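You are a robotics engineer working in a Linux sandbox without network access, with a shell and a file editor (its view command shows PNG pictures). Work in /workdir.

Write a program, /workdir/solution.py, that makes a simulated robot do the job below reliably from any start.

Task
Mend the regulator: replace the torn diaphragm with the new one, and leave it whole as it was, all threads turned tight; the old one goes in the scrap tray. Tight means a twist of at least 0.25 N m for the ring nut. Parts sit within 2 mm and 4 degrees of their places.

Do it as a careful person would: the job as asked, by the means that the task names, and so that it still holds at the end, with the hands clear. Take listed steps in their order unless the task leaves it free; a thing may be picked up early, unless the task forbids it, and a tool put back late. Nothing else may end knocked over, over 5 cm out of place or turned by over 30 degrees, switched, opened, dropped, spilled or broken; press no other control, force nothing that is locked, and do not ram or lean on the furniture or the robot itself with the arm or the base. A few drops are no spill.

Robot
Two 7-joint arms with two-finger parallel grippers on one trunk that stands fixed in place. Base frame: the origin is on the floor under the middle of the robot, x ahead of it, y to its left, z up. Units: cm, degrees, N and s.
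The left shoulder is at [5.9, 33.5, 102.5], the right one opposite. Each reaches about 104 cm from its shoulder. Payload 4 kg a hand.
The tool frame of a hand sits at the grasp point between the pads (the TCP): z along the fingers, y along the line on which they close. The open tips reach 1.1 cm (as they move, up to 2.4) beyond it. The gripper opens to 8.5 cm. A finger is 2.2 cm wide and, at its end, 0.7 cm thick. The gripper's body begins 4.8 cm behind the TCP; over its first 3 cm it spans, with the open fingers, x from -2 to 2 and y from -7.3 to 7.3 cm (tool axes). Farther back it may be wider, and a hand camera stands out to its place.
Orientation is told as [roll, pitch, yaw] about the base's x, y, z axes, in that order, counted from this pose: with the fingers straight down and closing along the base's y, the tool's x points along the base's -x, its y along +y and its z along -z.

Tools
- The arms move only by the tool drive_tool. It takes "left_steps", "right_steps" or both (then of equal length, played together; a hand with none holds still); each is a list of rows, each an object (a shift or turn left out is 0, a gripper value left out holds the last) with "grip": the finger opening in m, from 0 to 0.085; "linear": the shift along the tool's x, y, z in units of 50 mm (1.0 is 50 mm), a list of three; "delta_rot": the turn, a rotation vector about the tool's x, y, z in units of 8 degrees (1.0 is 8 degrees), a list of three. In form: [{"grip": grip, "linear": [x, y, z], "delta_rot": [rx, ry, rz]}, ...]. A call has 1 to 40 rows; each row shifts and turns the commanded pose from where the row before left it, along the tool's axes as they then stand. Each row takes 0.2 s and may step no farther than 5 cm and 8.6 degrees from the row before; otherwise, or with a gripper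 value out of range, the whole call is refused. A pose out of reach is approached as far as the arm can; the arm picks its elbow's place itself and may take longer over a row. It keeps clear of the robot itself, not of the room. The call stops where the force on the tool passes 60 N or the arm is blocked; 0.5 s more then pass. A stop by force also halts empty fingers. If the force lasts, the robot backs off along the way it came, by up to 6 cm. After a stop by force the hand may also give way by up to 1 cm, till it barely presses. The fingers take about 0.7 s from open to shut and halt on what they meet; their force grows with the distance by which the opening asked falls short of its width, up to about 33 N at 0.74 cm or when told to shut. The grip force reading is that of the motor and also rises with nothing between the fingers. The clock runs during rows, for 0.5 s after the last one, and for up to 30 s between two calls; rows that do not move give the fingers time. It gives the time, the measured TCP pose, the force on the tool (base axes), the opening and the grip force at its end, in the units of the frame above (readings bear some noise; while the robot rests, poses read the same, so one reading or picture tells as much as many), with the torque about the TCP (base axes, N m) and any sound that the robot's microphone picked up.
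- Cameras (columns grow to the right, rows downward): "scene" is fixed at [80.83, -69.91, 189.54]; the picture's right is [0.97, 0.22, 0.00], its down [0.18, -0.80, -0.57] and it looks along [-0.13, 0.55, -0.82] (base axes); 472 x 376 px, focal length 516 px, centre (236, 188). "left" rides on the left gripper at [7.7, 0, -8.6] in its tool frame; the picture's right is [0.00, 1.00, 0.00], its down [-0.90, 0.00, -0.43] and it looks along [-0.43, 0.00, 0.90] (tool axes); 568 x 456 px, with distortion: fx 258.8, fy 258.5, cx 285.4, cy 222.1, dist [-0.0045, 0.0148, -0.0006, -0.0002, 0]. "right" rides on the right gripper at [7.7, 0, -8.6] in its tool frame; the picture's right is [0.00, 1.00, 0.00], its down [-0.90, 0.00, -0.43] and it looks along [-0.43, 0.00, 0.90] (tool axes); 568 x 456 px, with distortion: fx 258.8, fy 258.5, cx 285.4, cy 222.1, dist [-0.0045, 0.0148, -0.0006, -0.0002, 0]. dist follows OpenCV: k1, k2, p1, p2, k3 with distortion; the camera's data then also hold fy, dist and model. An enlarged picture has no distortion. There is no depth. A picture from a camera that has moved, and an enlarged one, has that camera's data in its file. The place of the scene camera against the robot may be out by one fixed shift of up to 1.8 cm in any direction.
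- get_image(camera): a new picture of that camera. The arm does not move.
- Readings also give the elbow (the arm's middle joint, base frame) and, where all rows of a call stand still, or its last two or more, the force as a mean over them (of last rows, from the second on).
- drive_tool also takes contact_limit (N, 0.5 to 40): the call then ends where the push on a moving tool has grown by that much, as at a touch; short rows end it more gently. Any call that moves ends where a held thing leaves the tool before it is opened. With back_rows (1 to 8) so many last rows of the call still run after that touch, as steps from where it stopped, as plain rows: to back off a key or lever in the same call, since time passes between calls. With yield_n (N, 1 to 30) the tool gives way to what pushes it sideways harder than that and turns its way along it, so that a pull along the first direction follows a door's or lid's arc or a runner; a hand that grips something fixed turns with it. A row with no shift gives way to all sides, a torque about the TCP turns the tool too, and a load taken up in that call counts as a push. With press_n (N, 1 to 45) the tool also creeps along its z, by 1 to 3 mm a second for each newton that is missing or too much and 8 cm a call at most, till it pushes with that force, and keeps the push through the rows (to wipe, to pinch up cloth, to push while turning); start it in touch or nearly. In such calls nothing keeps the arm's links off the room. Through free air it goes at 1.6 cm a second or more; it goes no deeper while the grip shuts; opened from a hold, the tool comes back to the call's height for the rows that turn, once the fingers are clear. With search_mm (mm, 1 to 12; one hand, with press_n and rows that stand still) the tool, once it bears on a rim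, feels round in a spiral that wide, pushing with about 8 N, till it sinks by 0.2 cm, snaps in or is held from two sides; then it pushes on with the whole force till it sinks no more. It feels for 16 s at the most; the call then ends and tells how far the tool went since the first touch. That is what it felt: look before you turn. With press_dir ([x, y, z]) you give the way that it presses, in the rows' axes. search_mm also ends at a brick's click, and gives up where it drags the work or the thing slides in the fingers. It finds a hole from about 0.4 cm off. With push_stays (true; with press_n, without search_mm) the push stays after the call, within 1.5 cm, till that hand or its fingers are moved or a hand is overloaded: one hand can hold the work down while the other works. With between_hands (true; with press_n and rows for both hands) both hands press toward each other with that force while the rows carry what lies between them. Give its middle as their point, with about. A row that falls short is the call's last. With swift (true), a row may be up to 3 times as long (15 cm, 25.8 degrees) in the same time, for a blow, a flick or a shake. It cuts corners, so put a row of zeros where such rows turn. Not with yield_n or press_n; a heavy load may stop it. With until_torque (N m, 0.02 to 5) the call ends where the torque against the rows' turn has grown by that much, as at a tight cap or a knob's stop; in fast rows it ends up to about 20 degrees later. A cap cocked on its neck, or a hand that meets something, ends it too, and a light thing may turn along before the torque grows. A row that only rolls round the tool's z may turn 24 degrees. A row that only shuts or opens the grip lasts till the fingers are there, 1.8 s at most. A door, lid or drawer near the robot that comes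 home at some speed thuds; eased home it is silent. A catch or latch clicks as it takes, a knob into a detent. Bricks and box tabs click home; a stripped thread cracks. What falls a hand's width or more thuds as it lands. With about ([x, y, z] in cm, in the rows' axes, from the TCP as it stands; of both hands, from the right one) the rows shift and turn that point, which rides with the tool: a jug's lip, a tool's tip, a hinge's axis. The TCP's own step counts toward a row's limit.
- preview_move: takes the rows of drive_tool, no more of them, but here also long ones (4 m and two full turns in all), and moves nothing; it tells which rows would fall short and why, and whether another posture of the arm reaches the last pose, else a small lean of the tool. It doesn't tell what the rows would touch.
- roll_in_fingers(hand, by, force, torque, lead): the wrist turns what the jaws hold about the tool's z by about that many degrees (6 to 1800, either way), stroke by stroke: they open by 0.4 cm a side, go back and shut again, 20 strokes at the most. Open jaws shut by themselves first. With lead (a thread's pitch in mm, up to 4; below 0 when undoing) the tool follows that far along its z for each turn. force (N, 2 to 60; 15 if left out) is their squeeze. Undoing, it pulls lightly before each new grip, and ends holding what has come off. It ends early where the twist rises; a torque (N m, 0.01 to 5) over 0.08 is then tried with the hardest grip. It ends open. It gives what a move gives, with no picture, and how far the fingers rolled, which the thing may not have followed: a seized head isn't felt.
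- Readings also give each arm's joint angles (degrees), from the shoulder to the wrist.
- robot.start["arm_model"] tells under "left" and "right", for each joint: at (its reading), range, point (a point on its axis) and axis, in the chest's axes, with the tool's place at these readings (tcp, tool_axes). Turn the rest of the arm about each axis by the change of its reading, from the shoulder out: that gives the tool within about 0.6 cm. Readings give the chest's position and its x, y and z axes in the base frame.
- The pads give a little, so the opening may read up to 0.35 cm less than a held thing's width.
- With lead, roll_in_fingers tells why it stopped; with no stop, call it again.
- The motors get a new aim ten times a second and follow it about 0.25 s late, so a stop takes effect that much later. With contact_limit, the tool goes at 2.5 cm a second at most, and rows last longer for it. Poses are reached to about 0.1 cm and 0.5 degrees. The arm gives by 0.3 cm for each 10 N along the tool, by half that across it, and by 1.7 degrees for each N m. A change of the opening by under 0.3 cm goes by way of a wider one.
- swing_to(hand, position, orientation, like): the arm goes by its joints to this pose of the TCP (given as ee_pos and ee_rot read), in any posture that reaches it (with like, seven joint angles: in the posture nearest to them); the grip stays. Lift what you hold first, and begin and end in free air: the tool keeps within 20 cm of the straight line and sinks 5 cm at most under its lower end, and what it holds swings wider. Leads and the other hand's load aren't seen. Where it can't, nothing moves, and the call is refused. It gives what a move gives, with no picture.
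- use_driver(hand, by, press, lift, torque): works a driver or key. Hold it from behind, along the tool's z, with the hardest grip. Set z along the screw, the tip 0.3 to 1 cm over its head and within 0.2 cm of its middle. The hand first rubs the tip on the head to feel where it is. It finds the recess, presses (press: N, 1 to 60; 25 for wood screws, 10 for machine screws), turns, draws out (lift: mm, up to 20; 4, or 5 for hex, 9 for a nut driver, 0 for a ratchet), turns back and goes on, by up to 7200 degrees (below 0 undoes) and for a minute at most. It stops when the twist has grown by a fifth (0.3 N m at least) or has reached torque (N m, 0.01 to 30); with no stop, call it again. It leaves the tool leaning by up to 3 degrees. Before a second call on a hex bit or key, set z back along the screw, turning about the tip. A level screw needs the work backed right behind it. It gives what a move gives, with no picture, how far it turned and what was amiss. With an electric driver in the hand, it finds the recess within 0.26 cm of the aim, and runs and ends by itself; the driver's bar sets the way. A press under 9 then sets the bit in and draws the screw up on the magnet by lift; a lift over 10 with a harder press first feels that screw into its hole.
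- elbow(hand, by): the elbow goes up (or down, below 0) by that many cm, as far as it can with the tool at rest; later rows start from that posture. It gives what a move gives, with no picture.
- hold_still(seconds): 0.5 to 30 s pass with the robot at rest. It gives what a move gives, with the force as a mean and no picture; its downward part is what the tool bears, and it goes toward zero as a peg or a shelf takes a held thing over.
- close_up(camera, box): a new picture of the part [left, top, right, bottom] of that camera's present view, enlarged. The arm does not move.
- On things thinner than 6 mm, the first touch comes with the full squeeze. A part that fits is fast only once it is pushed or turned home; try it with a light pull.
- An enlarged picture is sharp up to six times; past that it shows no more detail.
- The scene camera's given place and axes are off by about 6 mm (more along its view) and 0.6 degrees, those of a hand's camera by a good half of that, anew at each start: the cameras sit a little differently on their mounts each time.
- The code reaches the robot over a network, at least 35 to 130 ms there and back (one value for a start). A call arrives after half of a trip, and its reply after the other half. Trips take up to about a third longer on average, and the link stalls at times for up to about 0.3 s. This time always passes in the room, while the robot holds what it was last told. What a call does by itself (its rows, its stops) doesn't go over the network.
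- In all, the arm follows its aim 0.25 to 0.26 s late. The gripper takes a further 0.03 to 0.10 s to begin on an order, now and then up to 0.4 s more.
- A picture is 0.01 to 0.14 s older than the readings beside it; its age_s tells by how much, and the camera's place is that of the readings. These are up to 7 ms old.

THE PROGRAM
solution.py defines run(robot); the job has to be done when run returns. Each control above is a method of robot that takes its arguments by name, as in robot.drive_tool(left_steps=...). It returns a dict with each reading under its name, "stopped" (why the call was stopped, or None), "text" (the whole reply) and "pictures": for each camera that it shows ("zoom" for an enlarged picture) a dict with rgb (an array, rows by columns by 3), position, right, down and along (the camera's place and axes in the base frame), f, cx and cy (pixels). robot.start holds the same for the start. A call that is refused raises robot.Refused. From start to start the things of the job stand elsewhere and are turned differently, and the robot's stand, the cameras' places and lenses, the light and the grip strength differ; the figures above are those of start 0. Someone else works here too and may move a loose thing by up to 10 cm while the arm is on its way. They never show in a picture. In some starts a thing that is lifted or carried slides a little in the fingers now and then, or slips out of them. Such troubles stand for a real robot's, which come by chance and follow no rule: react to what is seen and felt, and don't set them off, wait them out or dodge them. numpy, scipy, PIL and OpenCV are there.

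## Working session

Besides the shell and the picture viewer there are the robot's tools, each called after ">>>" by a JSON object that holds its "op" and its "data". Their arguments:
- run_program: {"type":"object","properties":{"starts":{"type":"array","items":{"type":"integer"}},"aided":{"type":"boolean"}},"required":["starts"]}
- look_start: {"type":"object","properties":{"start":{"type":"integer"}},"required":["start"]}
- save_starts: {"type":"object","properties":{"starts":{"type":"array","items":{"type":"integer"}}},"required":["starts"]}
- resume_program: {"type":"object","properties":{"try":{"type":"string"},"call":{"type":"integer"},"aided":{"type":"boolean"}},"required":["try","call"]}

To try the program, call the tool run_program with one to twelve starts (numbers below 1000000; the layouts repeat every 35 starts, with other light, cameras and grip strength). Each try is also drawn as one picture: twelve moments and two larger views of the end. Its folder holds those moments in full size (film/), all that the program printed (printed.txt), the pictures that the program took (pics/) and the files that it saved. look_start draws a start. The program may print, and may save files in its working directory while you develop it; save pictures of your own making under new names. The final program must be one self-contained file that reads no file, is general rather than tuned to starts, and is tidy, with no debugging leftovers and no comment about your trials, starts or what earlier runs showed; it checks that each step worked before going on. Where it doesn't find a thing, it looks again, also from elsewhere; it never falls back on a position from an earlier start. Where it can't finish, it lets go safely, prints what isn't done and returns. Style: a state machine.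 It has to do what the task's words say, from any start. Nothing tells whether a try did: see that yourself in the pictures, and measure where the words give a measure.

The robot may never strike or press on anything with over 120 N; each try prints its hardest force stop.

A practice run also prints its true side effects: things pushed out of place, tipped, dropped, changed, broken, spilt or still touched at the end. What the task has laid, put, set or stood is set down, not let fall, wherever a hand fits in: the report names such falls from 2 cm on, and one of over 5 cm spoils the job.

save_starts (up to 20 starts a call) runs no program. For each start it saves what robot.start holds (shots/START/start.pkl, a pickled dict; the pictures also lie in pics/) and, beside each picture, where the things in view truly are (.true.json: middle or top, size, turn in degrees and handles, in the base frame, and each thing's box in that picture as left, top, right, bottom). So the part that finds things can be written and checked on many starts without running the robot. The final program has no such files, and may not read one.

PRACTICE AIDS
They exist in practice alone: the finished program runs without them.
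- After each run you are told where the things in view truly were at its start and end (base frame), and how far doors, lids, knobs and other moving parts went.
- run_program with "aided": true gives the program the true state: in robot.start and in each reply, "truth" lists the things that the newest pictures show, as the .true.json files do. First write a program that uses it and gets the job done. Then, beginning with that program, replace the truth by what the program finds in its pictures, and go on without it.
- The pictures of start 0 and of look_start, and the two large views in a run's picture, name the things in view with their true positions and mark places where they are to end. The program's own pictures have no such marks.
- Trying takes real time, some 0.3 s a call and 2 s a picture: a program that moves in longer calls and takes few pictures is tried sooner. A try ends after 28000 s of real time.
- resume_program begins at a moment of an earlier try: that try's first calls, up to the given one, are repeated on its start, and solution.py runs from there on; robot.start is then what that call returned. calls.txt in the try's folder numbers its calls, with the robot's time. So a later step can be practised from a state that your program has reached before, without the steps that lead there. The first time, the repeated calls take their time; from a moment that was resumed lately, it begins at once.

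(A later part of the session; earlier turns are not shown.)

```bash
cd /workdir && for s in 30045 30034; do echo == $s; grep -E "LOCATE|SABOT|^[A-Z_]+: |^[0-9]+ SEARCH|  true" runs/066_start$s/log.txt | cut -c1-200 | sed 's/array//g' | uniq | head -60; done; ls runs/066_start30045/pics | grep png | tail -110 | tr '\n' ' '; cat tmp/t50.py
```

```text
== 30045
38 SEARCH new diaphragm
  LOCATE#18 new diaphragm at [67.07 33.19 74.55] -> (([67.16, 33.1 , 75.04]), 'tilt 0') true ([67.1, 33.1, 75.1], 0) 1.7s
  SABOTAGE LAY_ASIDE bonnet
LAY_ASIDE: the bonnet is not in the fingers
179 SEARCH bonnet
  LOCATE#25 bonnet at [49.64 49.65 74.55] -> (([49.93, 50.03, 76.28]), 'tilt 0') true ([49.9, 50.0, 76.4], 0) 2.9s
217 SEARCH bonnet
  LOCATE#31 bonnet at [47.77 54.46 74.55] -> (([47.93, 54.94, 76.28]), 'tilt 0') true ([47.9, 54.9, 76.4], 0) 4.7s
  LOCATE#34 spring at [52.   44.   81.75] -> (([52.01, 44.  , 81.91]), 'tilt 1') true ([52.0, 44.0, 81.8], 0) 0.8s
  SABOTAGE SCRAP 
SCRAP: the torn diaphragm is not in the fingers
300 SEARCH torn diaphragm
  LOCATE#38 torn diaphragm at [52.   44.   80.43] -> (([52.03, 43.99, 80.66]), 'tilt 0') true ([52.0, 44.0, 80.7], 0) 1.7s
  SABOTAGE FIT new diaphragm
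FIT: the new diaphragm is not in the fingers
368 SEARCH new diaphragm
  LOCATE#47 new diaphragm at [62.77 36.43 74.55] -> (([62.69, 36.33, 75.1 ]), 'tilt 0') true ([62.7, 36.3, 75.1], 0) 1.3s
  SABOTAGE FIT bonnet
FIT: the bonnet is not in the fingers
459 SEARCH bonnet
  LOCATE#59 bonnet at [52.   44.   83.55] -> None true ([51.7, 65.6, 75.8], 100) 6.8s
SEARCH: the bonnet is nowhere to be seen
521 SEARCH bonnet
  true {'name': 'bonnet', 'centre': [51.7, 65.6, 75.8], 'size': [4.2, 4.2, 4.7], 'yaw': -79.0, 'tilt': 100, 'foot_top_z': [73.0, 78.5]}
  LOCATE#76 bonnet at [52.   44.   83.55] -> None true ([51.7, 65.6, 75.8], 100) 6.1s
  LOCATE#93 bonnet at [49.12 65.29 74.55] -> None true ([51.7, 65.6, 75.8], 100) 2.2s
SEARCH: the bonnet is nowhere to be seen
640 SEARCH bonnet
  true {'name': 'bonnet', 'centre': [51.7, 65.6, 75.8], 'size': [4.2, 4.2, 4.7], 'yaw': -79.0, 'tilt': 100, 'foot_top_z': [73.0, 78.5]}
  LOCATE#96 bonnet at [52.   44.   83.55] -> None true ([51.7, 65.6, 75.8], 100) 6.7s
  LOCATE#113 bonnet at [49.14 65.26 74.55] -> None true ([51.7, 65.6, 75.8], 100) 2.8s
SEARCH: the bonnet is nowhere to be seen
734 SEARCH bonnet
  true {'name': 'bonnet', 'centre': [51.7, 65.6, 75.8], 'size': [4.2, 4.2, 4.7], 'yaw': -79.0, 'tilt': 100, 'foot_top_z': [73.0, 78.5]}
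== 30034
38 SEARCH new diaphragm
  LOCATE#28 new diaphragm at [66.62 -6.64 74.56] -> (([66.19, -6.77, 75.07]), 'tilt 0') true ([66.2, -6.8, 75.1], 0) 1.7s
  SABOTAGE LAY_ASIDE spring
LAY_ASIDE: the spring is not in the fingers
246 SEARCH spring
  LOCATE#34 spring at [64.33  4.96 81.76] -> (([70.28,  8.95, 74.96]), 'tilt 90') true ([70.5, 8.9, 75.0], 90) 3.7s
  LOCATE#37 spring at [70.28  8.95 74.96] -> (([70.26,  8.97, 74.96]), 'tilt 90') true ([70.5, 8.9, 75.0], 90) 0.7s
LAY_ASIDE: the fingers met something on the way to the spring
293 SEARCH spring
  LOCATE#42 spring at [70.51  9.06 74.56] -> (([70.26,  8.92, 74.96]), 'tilt 90') true ([70.5, 8.9, 75.0], 90) 0.6s
LAY_ASIDE: the fingers met something on the way to the spring
327 SEARCH spring
  LOCATE#47 spring at [70.4   9.07 74.56] -> (([70.26,  8.92, 74.96]), 'tilt 90') true ([70.5, 8.9, 75.0], 90) 0.5s
LAY_ASIDE: the fingers met something on the way to the spring
360 SEARCH spring
  LOCATE#52 spring at [70.36  9.02 74.56] -> (([70.3 ,  8.97, 74.96]), 'tilt 90') true ([70.5, 8.9, 75.0], 90) 0.5s
LAY_ASIDE: the fingers met something on the way to the spring
393 SEARCH spring
  LOCATE#57 spring at [70.39  9.02 74.56] -> (([70.26,  8.96, 74.96]), 'tilt 90') true ([70.5, 8.9, 75.0], 90) 0.5s
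LAY_ASIDE: the fingers met something on the way to the spring
424 SEARCH spring
  LOCATE#62 spring at [70.47  9.07 74.56] -> (([70.27,  8.96, 74.96]), 'tilt 90') true ([70.5, 8.9, 75.0], 90) 0.5s
467 SEARCH spring
  LOCATE#67 spring at [54.23  2.19 74.56] -> (([54.4 ,  2.18, 74.95]), 'tilt 90') true ([54.4, 2.1, 75.0], 90) 0.5s
515 SEARCH spring
  LOCATE#72 spring at [71.45 24.73 74.56] -> (([71.47, 25.05, 75.76]), 'tilt 0') true ([71.5, 25.0, 75.7], 0) 0.5s
  LOCATE#75 torn diaphragm at [64.33  4.96 80.44] -> (([64.39,  4.91, 80.67]), 'tilt 1') true ([64.4, 4.9, 80.7], 0) 0.7s
  SABOTAGE FIT spring
FIT: the spring is not in the fingers
645 SEARCH spring
  LOCATE#87 spring at [71.91 28.24 74.56] -> (([71.73, 28.27, 74.96]), 'tilt 90') true ([71.9, 28.2, 75.0], 90) 0.5s
LAY_ASIDE: the spring is not in the fingers
699 SEARCH spring
  LOCATE#92 spring at [87.48 31.54 74.56] -> None true ([87.3, 31.6, 75.0], 90) 0.3s
  LOCATE#95 spring at [48.36 13.88 74.56] -> None true ([87.3, 31.6, 75.0], 90) 0.7s
  LOCATE#100 spring at [41.53  0.84 74.56] -> None true ([87.3, 31.6, 75.0], 90) 0.6s
  LOCATE#105 spring at [38.96  6.04 74.56] -> None true ([87.3, 31.6, 75.0], 90) 0.7s
  LOCATE#112 spring at [ 99.09 -30.73  74.56] -> None true ([87.3, 31.6, 75.0], 90) 0.6s
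  LOCATE#115 spring at [ 91.46 -37.62  74.56] -> None true ([87.3, 31.6, 75.0], 90) 0.6s
  LOCATE#122 spring at [64.9  17.63 74.56] -> None true ([87.3, 31.6, 75.0], 90) 0.3s
  LOCATE#125 spring at [69.31  8.05 74.56] -> None true ([87.3, 31.6, 75.0], 90) 0.3s
  LOCATE#128 spring at [68.57 -2.88 74.56] -> None true ([87.3, 31.6, 75.0], 90) 0.3s
  LOCATE#133 spring at [59.59 19.9  74.56] -> None true ([87.3, 31.6, 75.0], 90) 0.5s
SEARCH: the spring is nowhere to be seen
  SABOTAGE UNCOVER 
UNCOVER: the bonnet is not in the fingers
952 SEARCH bonnet
  LOCATE#139 bonnet at [60.11 -2.88 74.56] -> (([60.37, -3.11, 76.25]), 'tilt 0') true ([60.4, -3.1, 76.4], 0) 2.3s
979 SEARCH spring
  LOCATE#144 spring at [39.63  3.63 74.56] -> None true ([87.3, 31.6, 75.0], 90) 0.7s
  LOCATE#149 spring at [41.52  0.83 74.56] -> None true ([87.3, 31.6, 75.0], 90) 0.6s
  LOCATE#158 spring at [ 91.46 -37.7   74.56] -> None true ([87.3, 31.6, 75.0], 90) 0.6s
  LOCATE#161 spring at [ 99.18 -30.89  74.56] -> None true ([87.3, 31.6, 75.0], 90) 0.6s
  LOCATE#168 spring at [68.44 -2.93 74.56] -> None true ([87.3, 31.6, 75.0], 90) 0.3s
  LOCATE#171 spring at [69.27  8.18 74.56] -> None true ([87.3, 31.6, 75.0], 90) 0.3s
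  LOCATE#174 spring at [64.62 17.47 74.56] -> None true ([87.3, 31.6, 75.0], 90) 0.3s
  LOCATE#179 spring at [87.39 31.57 74.56] -> None true ([87.3, 31.6, 75.0], 90) 0.3s
  LOCATE#182 spring at [59.51 19.7  74.56] -> None true ([87.3, 31.6, 75.0], 90) 0.6s
SEARCH: the spring is nowhere to be seen
1228 SEARCH bonnet
012_zoom.png 013_left.png 016_zoom.png 020_zoom.png 021_left.png 025_zoom.png 028_zoom.png 032_zoom.png 033_left.png 037_zoom.png 040_left.png 042_left.png 046_zoom.png 050_zoom.png 053_zoom.png 057_zoom.png 111_zoom.png 129_left.png 132_left.png 135_zoom.png 138_zoom.png 142_zoom.png 145_zoom.png 159_left.png 161_left.png 164_zoom.png 168_zoom.png 171_zoom.png 175_zoom.png 178_zoom.png 181_zoom.png 197_zoom.png 213_zoom.png 221_zoom.png 225_zoom.png 234_left.png 243_zoom.png 246_zoom.png 250_zoom.png 262_left.png 264_left.png 267_zoom.png 270_zoom.png 274_zoom.png 277_zoom.png 281_zoom.png 284_zoom.png 288_zoom.png 294_zoom.png 297_zoom.png 313_zoom.png 316_zoom.png 320_zoom.png 332_zoom.png 335_zoom.png 338_zoom.png 342_left.png 344_left.png 346_left.png 348_left.png 350_left.png 352_left.png 354_left.png 356_left.png 358_left.png 361_left.png 363_left.png 365_left.png 368_left.png 371_left.png 375_zoom.png 378_zoom.png 382_zoom.png 385_left.png 387_left.png 389_left.png 391_left.png 393_left.png 395_left.png 403_left.png 405_left.png 412_left.png 414_left.png 416_left.png 418_left.png 421_left.png 424_left.png 428_zoom.png 433_zoom.png 436_zoom.png 439_zoom.png 442_zoom.png 445_zoom.png 449_left.png 451_left.png 453_left.png 455_left.png 457_left.png 459_left.png 461_left.png 463_left.png 466_left.png 468_left.png 470_left.png 472_left.png 477_left.png 480_left.png 484_zoom.png 488_zoom.png 491_zoom.png __name__='x'; exec(open('/workdir/tmp/t13.py').read())
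ims=[]
for r,i,b,part,point,V,t in cases([sys.argv[1]]):
    if i not in map(int,sys.argv[2:]): continue
    o=poses_by_outline(b,part,V,point); print(i,[(p.at(part.shape.height/2),round(p.tilt),round(f,2)) for p,f in o])
    for v in V:
        u=b.explained(v,part,point); m=part_mask(v,part.colour,v.scale(point),u); pa=patch_near(v,part.colour,u,point)
        im=v.rgb[:,:,::-1].copy(); im[u]//=2
        for k,c in ((m,(0,255,0)),(pa,(0,0,255)),(v.cover([np.vstack(Body(part.shape,o[0][0]).hulls(.06))]) if o else None,(255,0,0))):
            if k is not None: cv2.drawContours(im,cv2.findContours(k.astype(np.uint8),cv2.RETR_LIST,cv2.CHAIN_APPROX_NONE)[0],-1,c,1)
        ims.append(im)
sheet(ims,3)
```

View /workdir/runs/066_start30045/film.png

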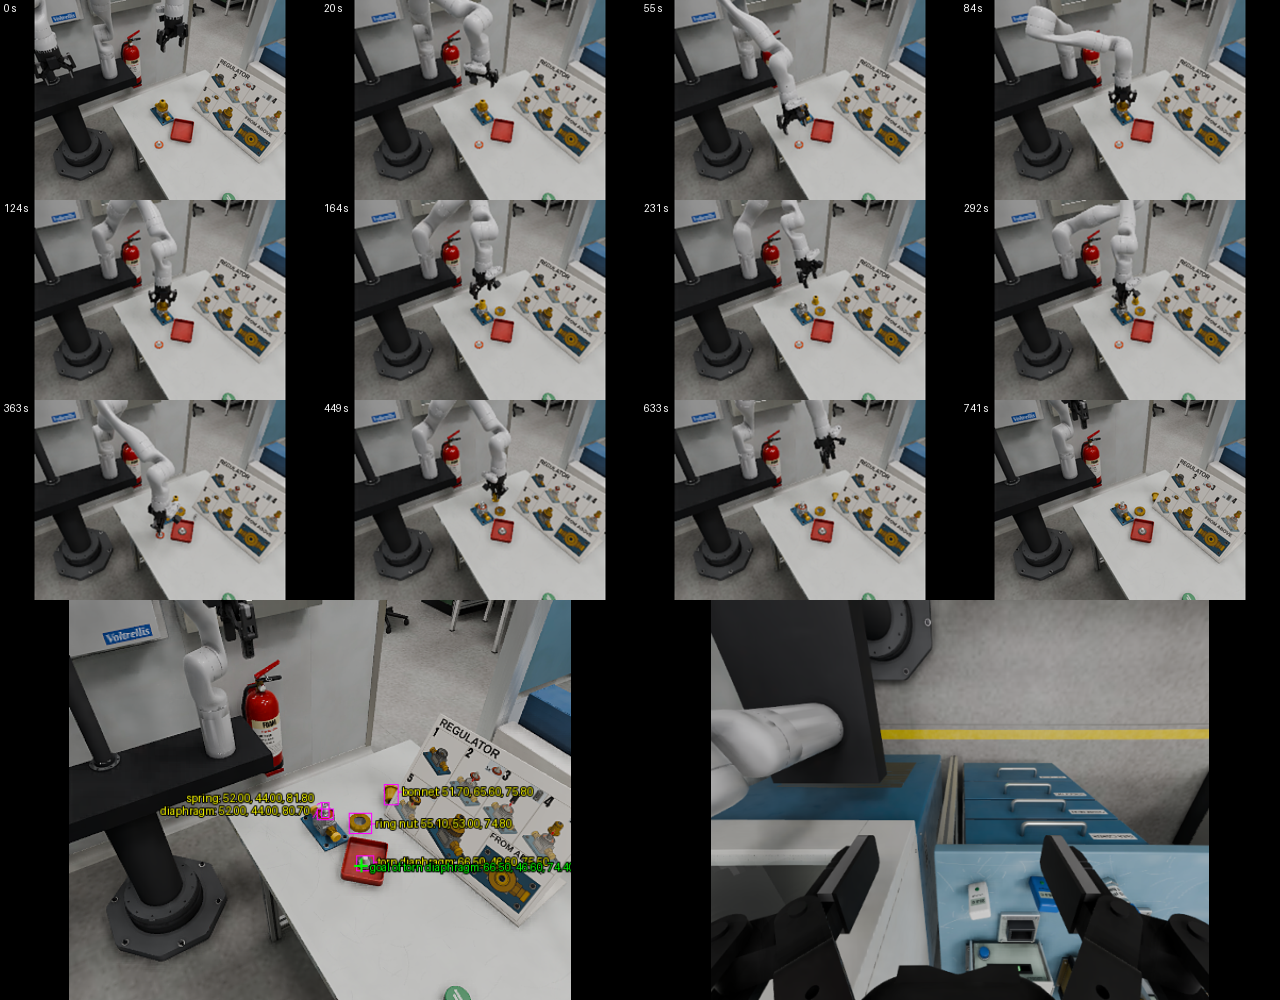

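View /workdir/runs/066_start30034/film.png

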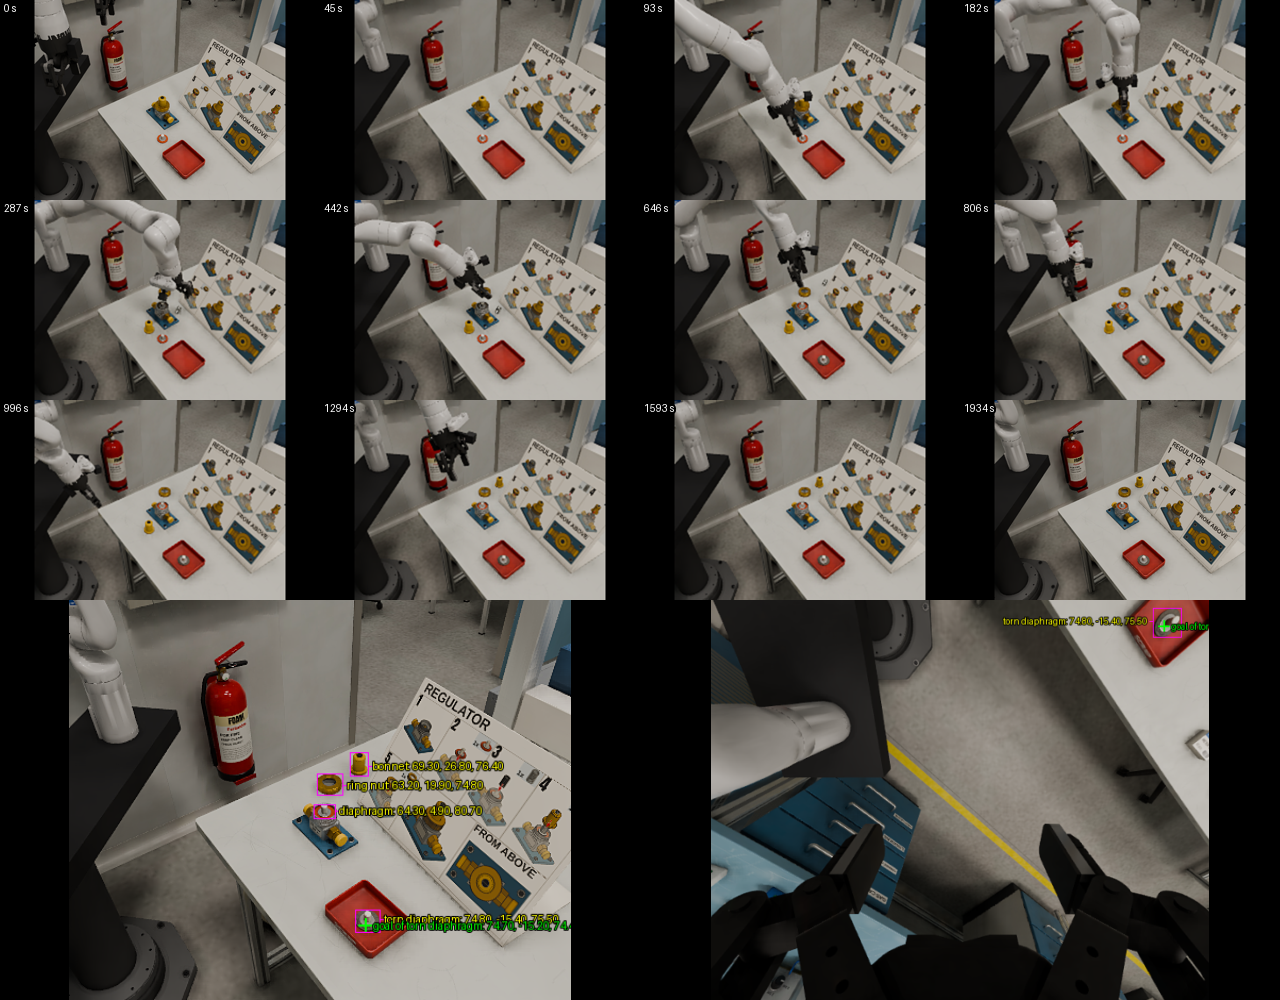

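```bash
cd /workdir && export OMP_NUM_THREADS=1 && grep -n "def sheet" -A6 dev/tv.py; python3 tmp/t50.py 066_start30045 93 && cp tmp/a.png tmp/e1.png; python3 tmp/t50.py 066_start30034 42 92 && cp tmp/a.png tmp/e2.png; grep -n "def find_board" -B3 -A62 dev/find.py; grep -n "BOARD" dev/*.py | head; grep -n "def cover_box" -A16 dev/camera.py; grep -E "LAY_ASIDE spring" runs/066_start30034/trace.txt | sed 's/| bonn.*//; s/bonn.*//' | sed -n 8,26p;  awk '$2>640 && $2<700' runs/066_start30034/trace.txt | grep LAY_ | sed 's/bonn.*//'
```

```text
53:def sheet(ims,cols,out='/workdir/tmp/a.png'):
54-    h=max(i.shape[0] for i in ims); w=max(i.shape[1] for i in ims)
55-    S=np.zeros((h*-(-len(ims)//cols),w*cols,3),np.uint8)
56-    for k,i in enumerate(ims): S[k//cols*h:k//cols*h+i.shape[0],k%cols*w:k%cols*w+i.shape[1]]=i
57-    cv2.imwrite(out,S)
58-def bench_of(m):
59-    b=Bench(); d=m['bench']; b.foot,b.yaw=d['foot'],d['yaw']; b.tray=d['tray'] and Box(*d['tray']); b.board=d['board'] and Box(*d['board'])
93 [(array([50.95, 66.68, 75.77]), 100, np.float64(0.68)), (array([50.95, 66.68, 75.77]), 100, np.float64(0.68)), (array([50.95, 66.68, 75.77]), 100, np.float64(0.68)), (array([51.35, 65.48, 75.76]), 100, np.float64(0.67)), (array([50.75, 66.33, 74.18]), 28, np.float64(0.6)), (array([50.95, 65.88, 76.35]), 154, np.float64(0.59)), (array([50.7 , 66.33, 74.1 ]), 27, np.float64(0.59)), (array([50.9 , 65.98, 76.35]), 0, np.float64(0.49))]
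42 [(array([70.34,  8.95, 74.96]), 90, np.float64(0.92)), (array([70.34,  8.95, 74.96]), 90, np.float64(0.92)), (array([70.34,  8.95, 74.96]), 90, np.float64(0.91)), (array([70.34,  8.95, 74.96]), 90, np.float64(0.91)), (array([70.29,  8.95, 75.16]), 93, np.float64(0.86)), (array([70.29,  8.8 , 75.01]), 133, np.float64(0.86)), (array([70.29,  8.85, 75.08]), 45, np.float64(0.85)), (array([70.29,  9.25, 75.76]), 0, np.float64(0.58))]
92 []
186-    return np.array([first - margins[0], last + margins[1]])
187-
188-
189:def find_board(views, regulator):
190-    """A box round the leaflet that stands by the work, or None."""
191-    table = regulator[2]
192-    points = raised_points(views, table)
193-    points = points[np.linalg.norm((points - regulator)[:, :2], axis=1) > 9.0]
194-    if len(points) < 12:
195-        return None
196-    trios = points[np.random.default_rng(0).integers(len(points), size=(1500, 3))]
197-    normals = unit(np.cross(trios[:, 1] - trios[:, 0], trios[:, 2] - trios[:, 0]))
198-    near = np.abs(np.einsum("tpk,tk->tp", points - trios[:, :1], normals)) < 0.6
199-    near &= ((np.abs(normals[:, 2]) < 0.7) & (np.linalg.norm(normals, axis=1) > 0.5))[:, None]
200-    face = points[near[near.sum(1).argmax()]]
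201-    if len(face) < 12:
202-        return None
203-    middle = face.mean(0)
204-    normal = np.linalg.svd(face - middle, full_matrices=False)[2][2]
205-    normal *= np.sign(normal @ (regulator - middle))
206-    along = unit(np.cross(UP, normal))
207-    slope = np.cross(normal, along)
208-    foot = middle + slope * (table - middle[2]) / slope[2]
209-    ends = board_ends(views, foot, along, slope, *np.percentile((face - foot) @ along, [2, 98]))
210-    top = max(np.percentile(face[:, 2], 98) + 3.0 - table, BOARD_HEIGHT)
211-    heights = np.array([-1.0, top]) / slope[2]
212-    return Box(foot + ends.mean() * along + heights.mean() * slope - 6.0 * normal,
213-               np.column_stack([along, slope, normal]),
214-               np.array([np.ptp(ends) / 2, np.ptp(heights) / 2, 6.0]))
215-
216-
217-class TableMap:
218-    """A grid over the table round the regulator: where it is bare, and where it ends."""
219-
220-    STEP, COUNT = 0.5, 181
221-
222-    def __init__(self, views, foot):
223-        steps = self.STEP * (np.arange(self.COUNT) - self.COUNT // 2)
224-        self.points = foot + np.stack(np.meshgrid(steps, steps, [0.0], indexing="ij"), -1)[:, :, 0]
225-        near = np.linalg.norm(self.points - foot, axis=2) < 13.0
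226-        seen, bare = np.zeros(near.shape), np.zeros(near.shape)
227-        for view in views:
228-            pixels = view.project(self.points)
229-            shown = view.shows(pixels)
230-            smooth = cv2.erode((view.colours["grey"] & ~view.busy).astype(np.uint8), None)
231-            plain = shown & (view.lookup(smooth, pixels) > 0)
232-            light = view.lookup(view.rgb, pixels).mean(2)
233-            if np.any(plain & near):
234-                plain &= light > 0.75 * np.median(light[plain & near])
235-                labels = cv2.connectedComponents(plain.astype(np.uint8), connectivity=4)[1]
236-                bare += labels == np.bincount(labels[plain & near]).argmax()
237-                seen += shown
238-        sure = np.argwhere((bare > 0.75 * seen) | near)[:, ::-1].astype(np.int32)
239-        top = cv2.fillConvexPoly(np.zeros(near.shape, np.uint8), cv2.convexHull(sure), 1)
240-        self.bare_radius, self.to_edge = (
241-            self.STEP * cv2.distanceTransform(np.pad(mask, 1), cv2.DIST_L2, 5)[1:-1, 1:-1]
242-            for mask in (top * (bare > 0), top))
243-
244-    def at(self, grid, points):
245-        """The values of a grid at these points; nought outside it."""
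246-        index = np.rint((points - self.points[0, 0])[..., :2] / self.STEP) + 1
247-        return np.pad(grid, 1)[tuple(np.moveaxis(index.clip(0, self.COUNT + 1).astype(int), -1, 0))]
248-
249-    def holds(self, points):
250-        return self.at(self.to_edge, points) > 0
251-
dev/find.py:8:BOARD_LENGTH, BOARD_HEIGHT = 42.0, 27.0
dev/find.py:174:    steps = np.arange(min(first, last - BOARD_LENGTH), max(last, first + BOARD_LENGTH), 0.5)
dev/find.py:183:    unseen = max(BOARD_LENGTH - (last - first), 1.5)
dev/find.py:210:    top = max(np.percentile(face[:, 2], 98) + 3.0 - table, BOARD_HEIGHT)
dev/job.py:240:            height = max(self.hands[0].free_height - 4.0, hint[2] + BOARD_HEIGHT + 5.0)
70:    def cover_box(self, box):
71-        """The pixels covered by a box, which may reach behind the camera."""
72-        rays = self.ray(np.stack(np.meshgrid(*map(np.arange, self.size)), -1)) @ box.axes + 1e-9
73-        eye = (self.position - box.middle) @ box.axes
74-        near, far = ((side * np.sign(rays) * box.half - eye) / rays for side in (-1, 1))
75-        return np.maximum(near.max(-1), 0.0) < far.min(-1)
76-
77-    @cached_property
78-    def hidden(self):
79-        """The pixels that show nothing, or the hand that carries the camera."""
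80-        if self.hand is None:
81-            return self.blank
82-        point, axes, gap = self.hand
83-        return self.blank | self.cover([point + corners @ axes.T for corners in hand_blocks(gap)])
84-
85-    @cached_property
86-    def colours(self):
143 239.1 LAY_ASIDE spring | tcp [64.62  5.48 87.44] gap 1.94 F [0.2 0.6 0.3] hold spring  
144 240.1 LAY_ASIDE spring | tcp [64.61  5.46 87.42] gap 2.62 F [-0.3 -0.2 -0.6] hold spring  
145 241.5 LAY_ASIDE spring | tcp [64.61  5.46 87.43] gap 2.62 F [-0.3 -0.4  0.6] hold spring  
146 242.7 LAY_ASIDE spring | tcp [64.61  5.46 87.43] gap 0.0 F [-0.1 -0.3 -1. ] hold spring  
147 244.0 LAY_ASIDE spring | tcp [64.61  5.47 87.43] gap 0.0 F [ 0.8  0.7 -0.3] hold spring  
148 245.2 LAY_ASIDE spring | tcp [64.61  5.47 87.43] gap 3.62 F [-0.8 -0.2  0.6] hold None  
149 246.4 LAY_ASIDE spring | tcp [64.43  5.56 91.88] gap 3.62 F [-0.1 -0.3 -0.6] hold None  
168 286.8 LAY_ASIDE spring | tcp [69.14  6.33 86.21] gap 8.52 F [-1.1  0.8  0.5] hold None  | spri [70.5, 8.9, 75.0] t90 
169 287.8 LAY_ASIDE spring | tcp [69.22  6.28 83.24] gap 8.52 F [ 0.1  0.6 -0.5] hold None  | spri [70.5, 8.9, 75.0] t90 
170 289.2 LAY_ASIDE spring | tcp [69.44  7.17 80.06] gap 3.54 F [-0.5  0.6 -0.5] hold None  | spri [70.5, 8.9, 75.0] t90 
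171 290.9 LAY_ASIDE spring | tcp [69.71  7.48 78.84] gap 3.54 F [ 0.  -0.7  0.2] hold None stop | spri [70.5, 8.9, 75.0] t90 
172 291.9 LAY_ASIDE spring | tcp [69.81  7.67 78.93] gap 5.08 F [3.7 1.5 1.2] hold None  | spri [70.5, 8.9, 75.0] t90 
173 293.2 LAY_ASIDE spring | tcp [68.92  5.9  83.01] gap 5.11 F [ 0.7 -0.8  0.1] hold None  | spri [70.5, 8.9, 75.0] t90 
189 319.8 LAY_ASIDE spring | tcp [69.17  6.24 86.41] gap 8.53 F [0.1 0.  0.5] hold None  | spri [70.5, 8.9, 75.0] t90 
190 320.8 LAY_ASIDE spring | tcp [69.19  6.26 83.4 ] gap 8.53 F [ 0.7 -1.1  0.4] hold None  | spri [70.5, 8.9, 75.0] t90 
191 323.0 LAY_ASIDE spring | tcp [69.59  6.95 79.9 ] gap 3.58 F [ 0.5 -1.2 -0.8] hold None  | spri [70.5, 8.9, 75.0] t90 
192 324.4 LAY_ASIDE spring | tcp [69.72  7.5  78.83] gap 3.58 F [0.8 1.2 1.4] hold None stop | spri [70.5, 8.9, 75.0] t90 
193 325.4 LAY_ASIDE spring | tcp [69.87  7.63 78.92] gap 5.12 F [4.1 3.5 1.5] hold None  | spri [70.5, 8.9, 75.0] t90 
194 326.6 LAY_ASIDE spring | tcp [68.97  5.88 82.89] gap 5.2 F [-1.   1.1 -0.1] hold None  | spri [70.5, 8.9, 75.0] t90 
407 671.8 LAY_ASIDE spring | tcp [71.32 31.54 83.32] gap 8.54 F [ 0.4 -0.7  0.7] hold None  | spri [71.9, 28.2, 75.0] t90 
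408 672.6 LAY_ASIDE spring | tcp [71.28 31.5  82.24] gap 8.54 F [-1.1 -0.4 -0.3] hold None  | spri [71.9, 28.2, 75.0] t90 
409 674.1 LAY_ASIDE spring | tcp [71.48 30.59 79.97] gap 3.52 F [-0.9  0.1 -0.5] hold None  | spri [71.9, 28.2, 75.0] t90 
410 675.9 LAY_ASIDE spring | tcp [71.75 29.36 77.05] gap 3.52 F [-0.1 -0.5 -0.4] hold None  | spri [71.9, 28.2, 75.0] t90 
411 677.0 LAY_ASIDE spring | tcp [71.75 29.37 77.07] gap 1.97 F [ 0.4 -0.4 -0.5] hold None  | spri [71.8, 28.2, 75.0] t90 
412 681.1 LAY_ASIDE spring | tcp [71.61 29.38 94.61] gap 1.97 F [-0.2  0.2  0.1] hold spring  | spri [71.6, 28.2, 92.5] t90 
413 685.6 LAY_ASIDE spring | tcp [69.16 25.12 86.69] gap 1.97 F [ 0.6 -0.4 -0.9] hold spring  | spri [71.3, 24.9, 85.5] t180 
414 687.1 LAY_ASIDE spring | tcp [69.13 25.14 83.36] gap 1.97 F [0.7 0.8 0. ] hold spring  | spri [71.3, 24.9, 82.2] t180 
415 691.0 LAY_ASIDE spring | tcp [ 64.69  25.66 112.87] gap 1.97 F [-1.   0.2  0.1] hold spring  | spri [64.3, 25.7, 110.5] t110 
416 692.0 LAY_ASIDE spring | tcp [ 64.47  25.77 112.88] gap 1.97 F [0.2 0.6 0.1] hold spring  | spri [64.1, 25.8, 110.5] t110 
417 695.0 LAY_ASIDE spring | tcp [ 69.02  25.37 105.56] gap 1.88 F [ 0.2 -0.6 -0.8] hold spring  | spri [71.5, 25.6, 76.2] t173 
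418 696.2 LAY_ASIDE spring | tcp [ 69.02  25.37 105.57] gap 0.02 F [ 0.7 -0.8 -0.9] hold spring stop | spri [87.3, 31.6, 75.0] t90 
419 697.5 LAY_ASIDE spring | tcp [ 69.02  25.38 105.57] gap 3.61 F [-0.1  0.2 -0.5] hold None  | spri [87.3, 31.6, 75.0] t90 
420 698.8 LAY_ASIDE spring | tcp [ 64.75  25.75 107.14] gap 3.61 F [-0.4  0.8 -0.3] hold None  | spri [87.3, 31.6, 75.0] t90 
```

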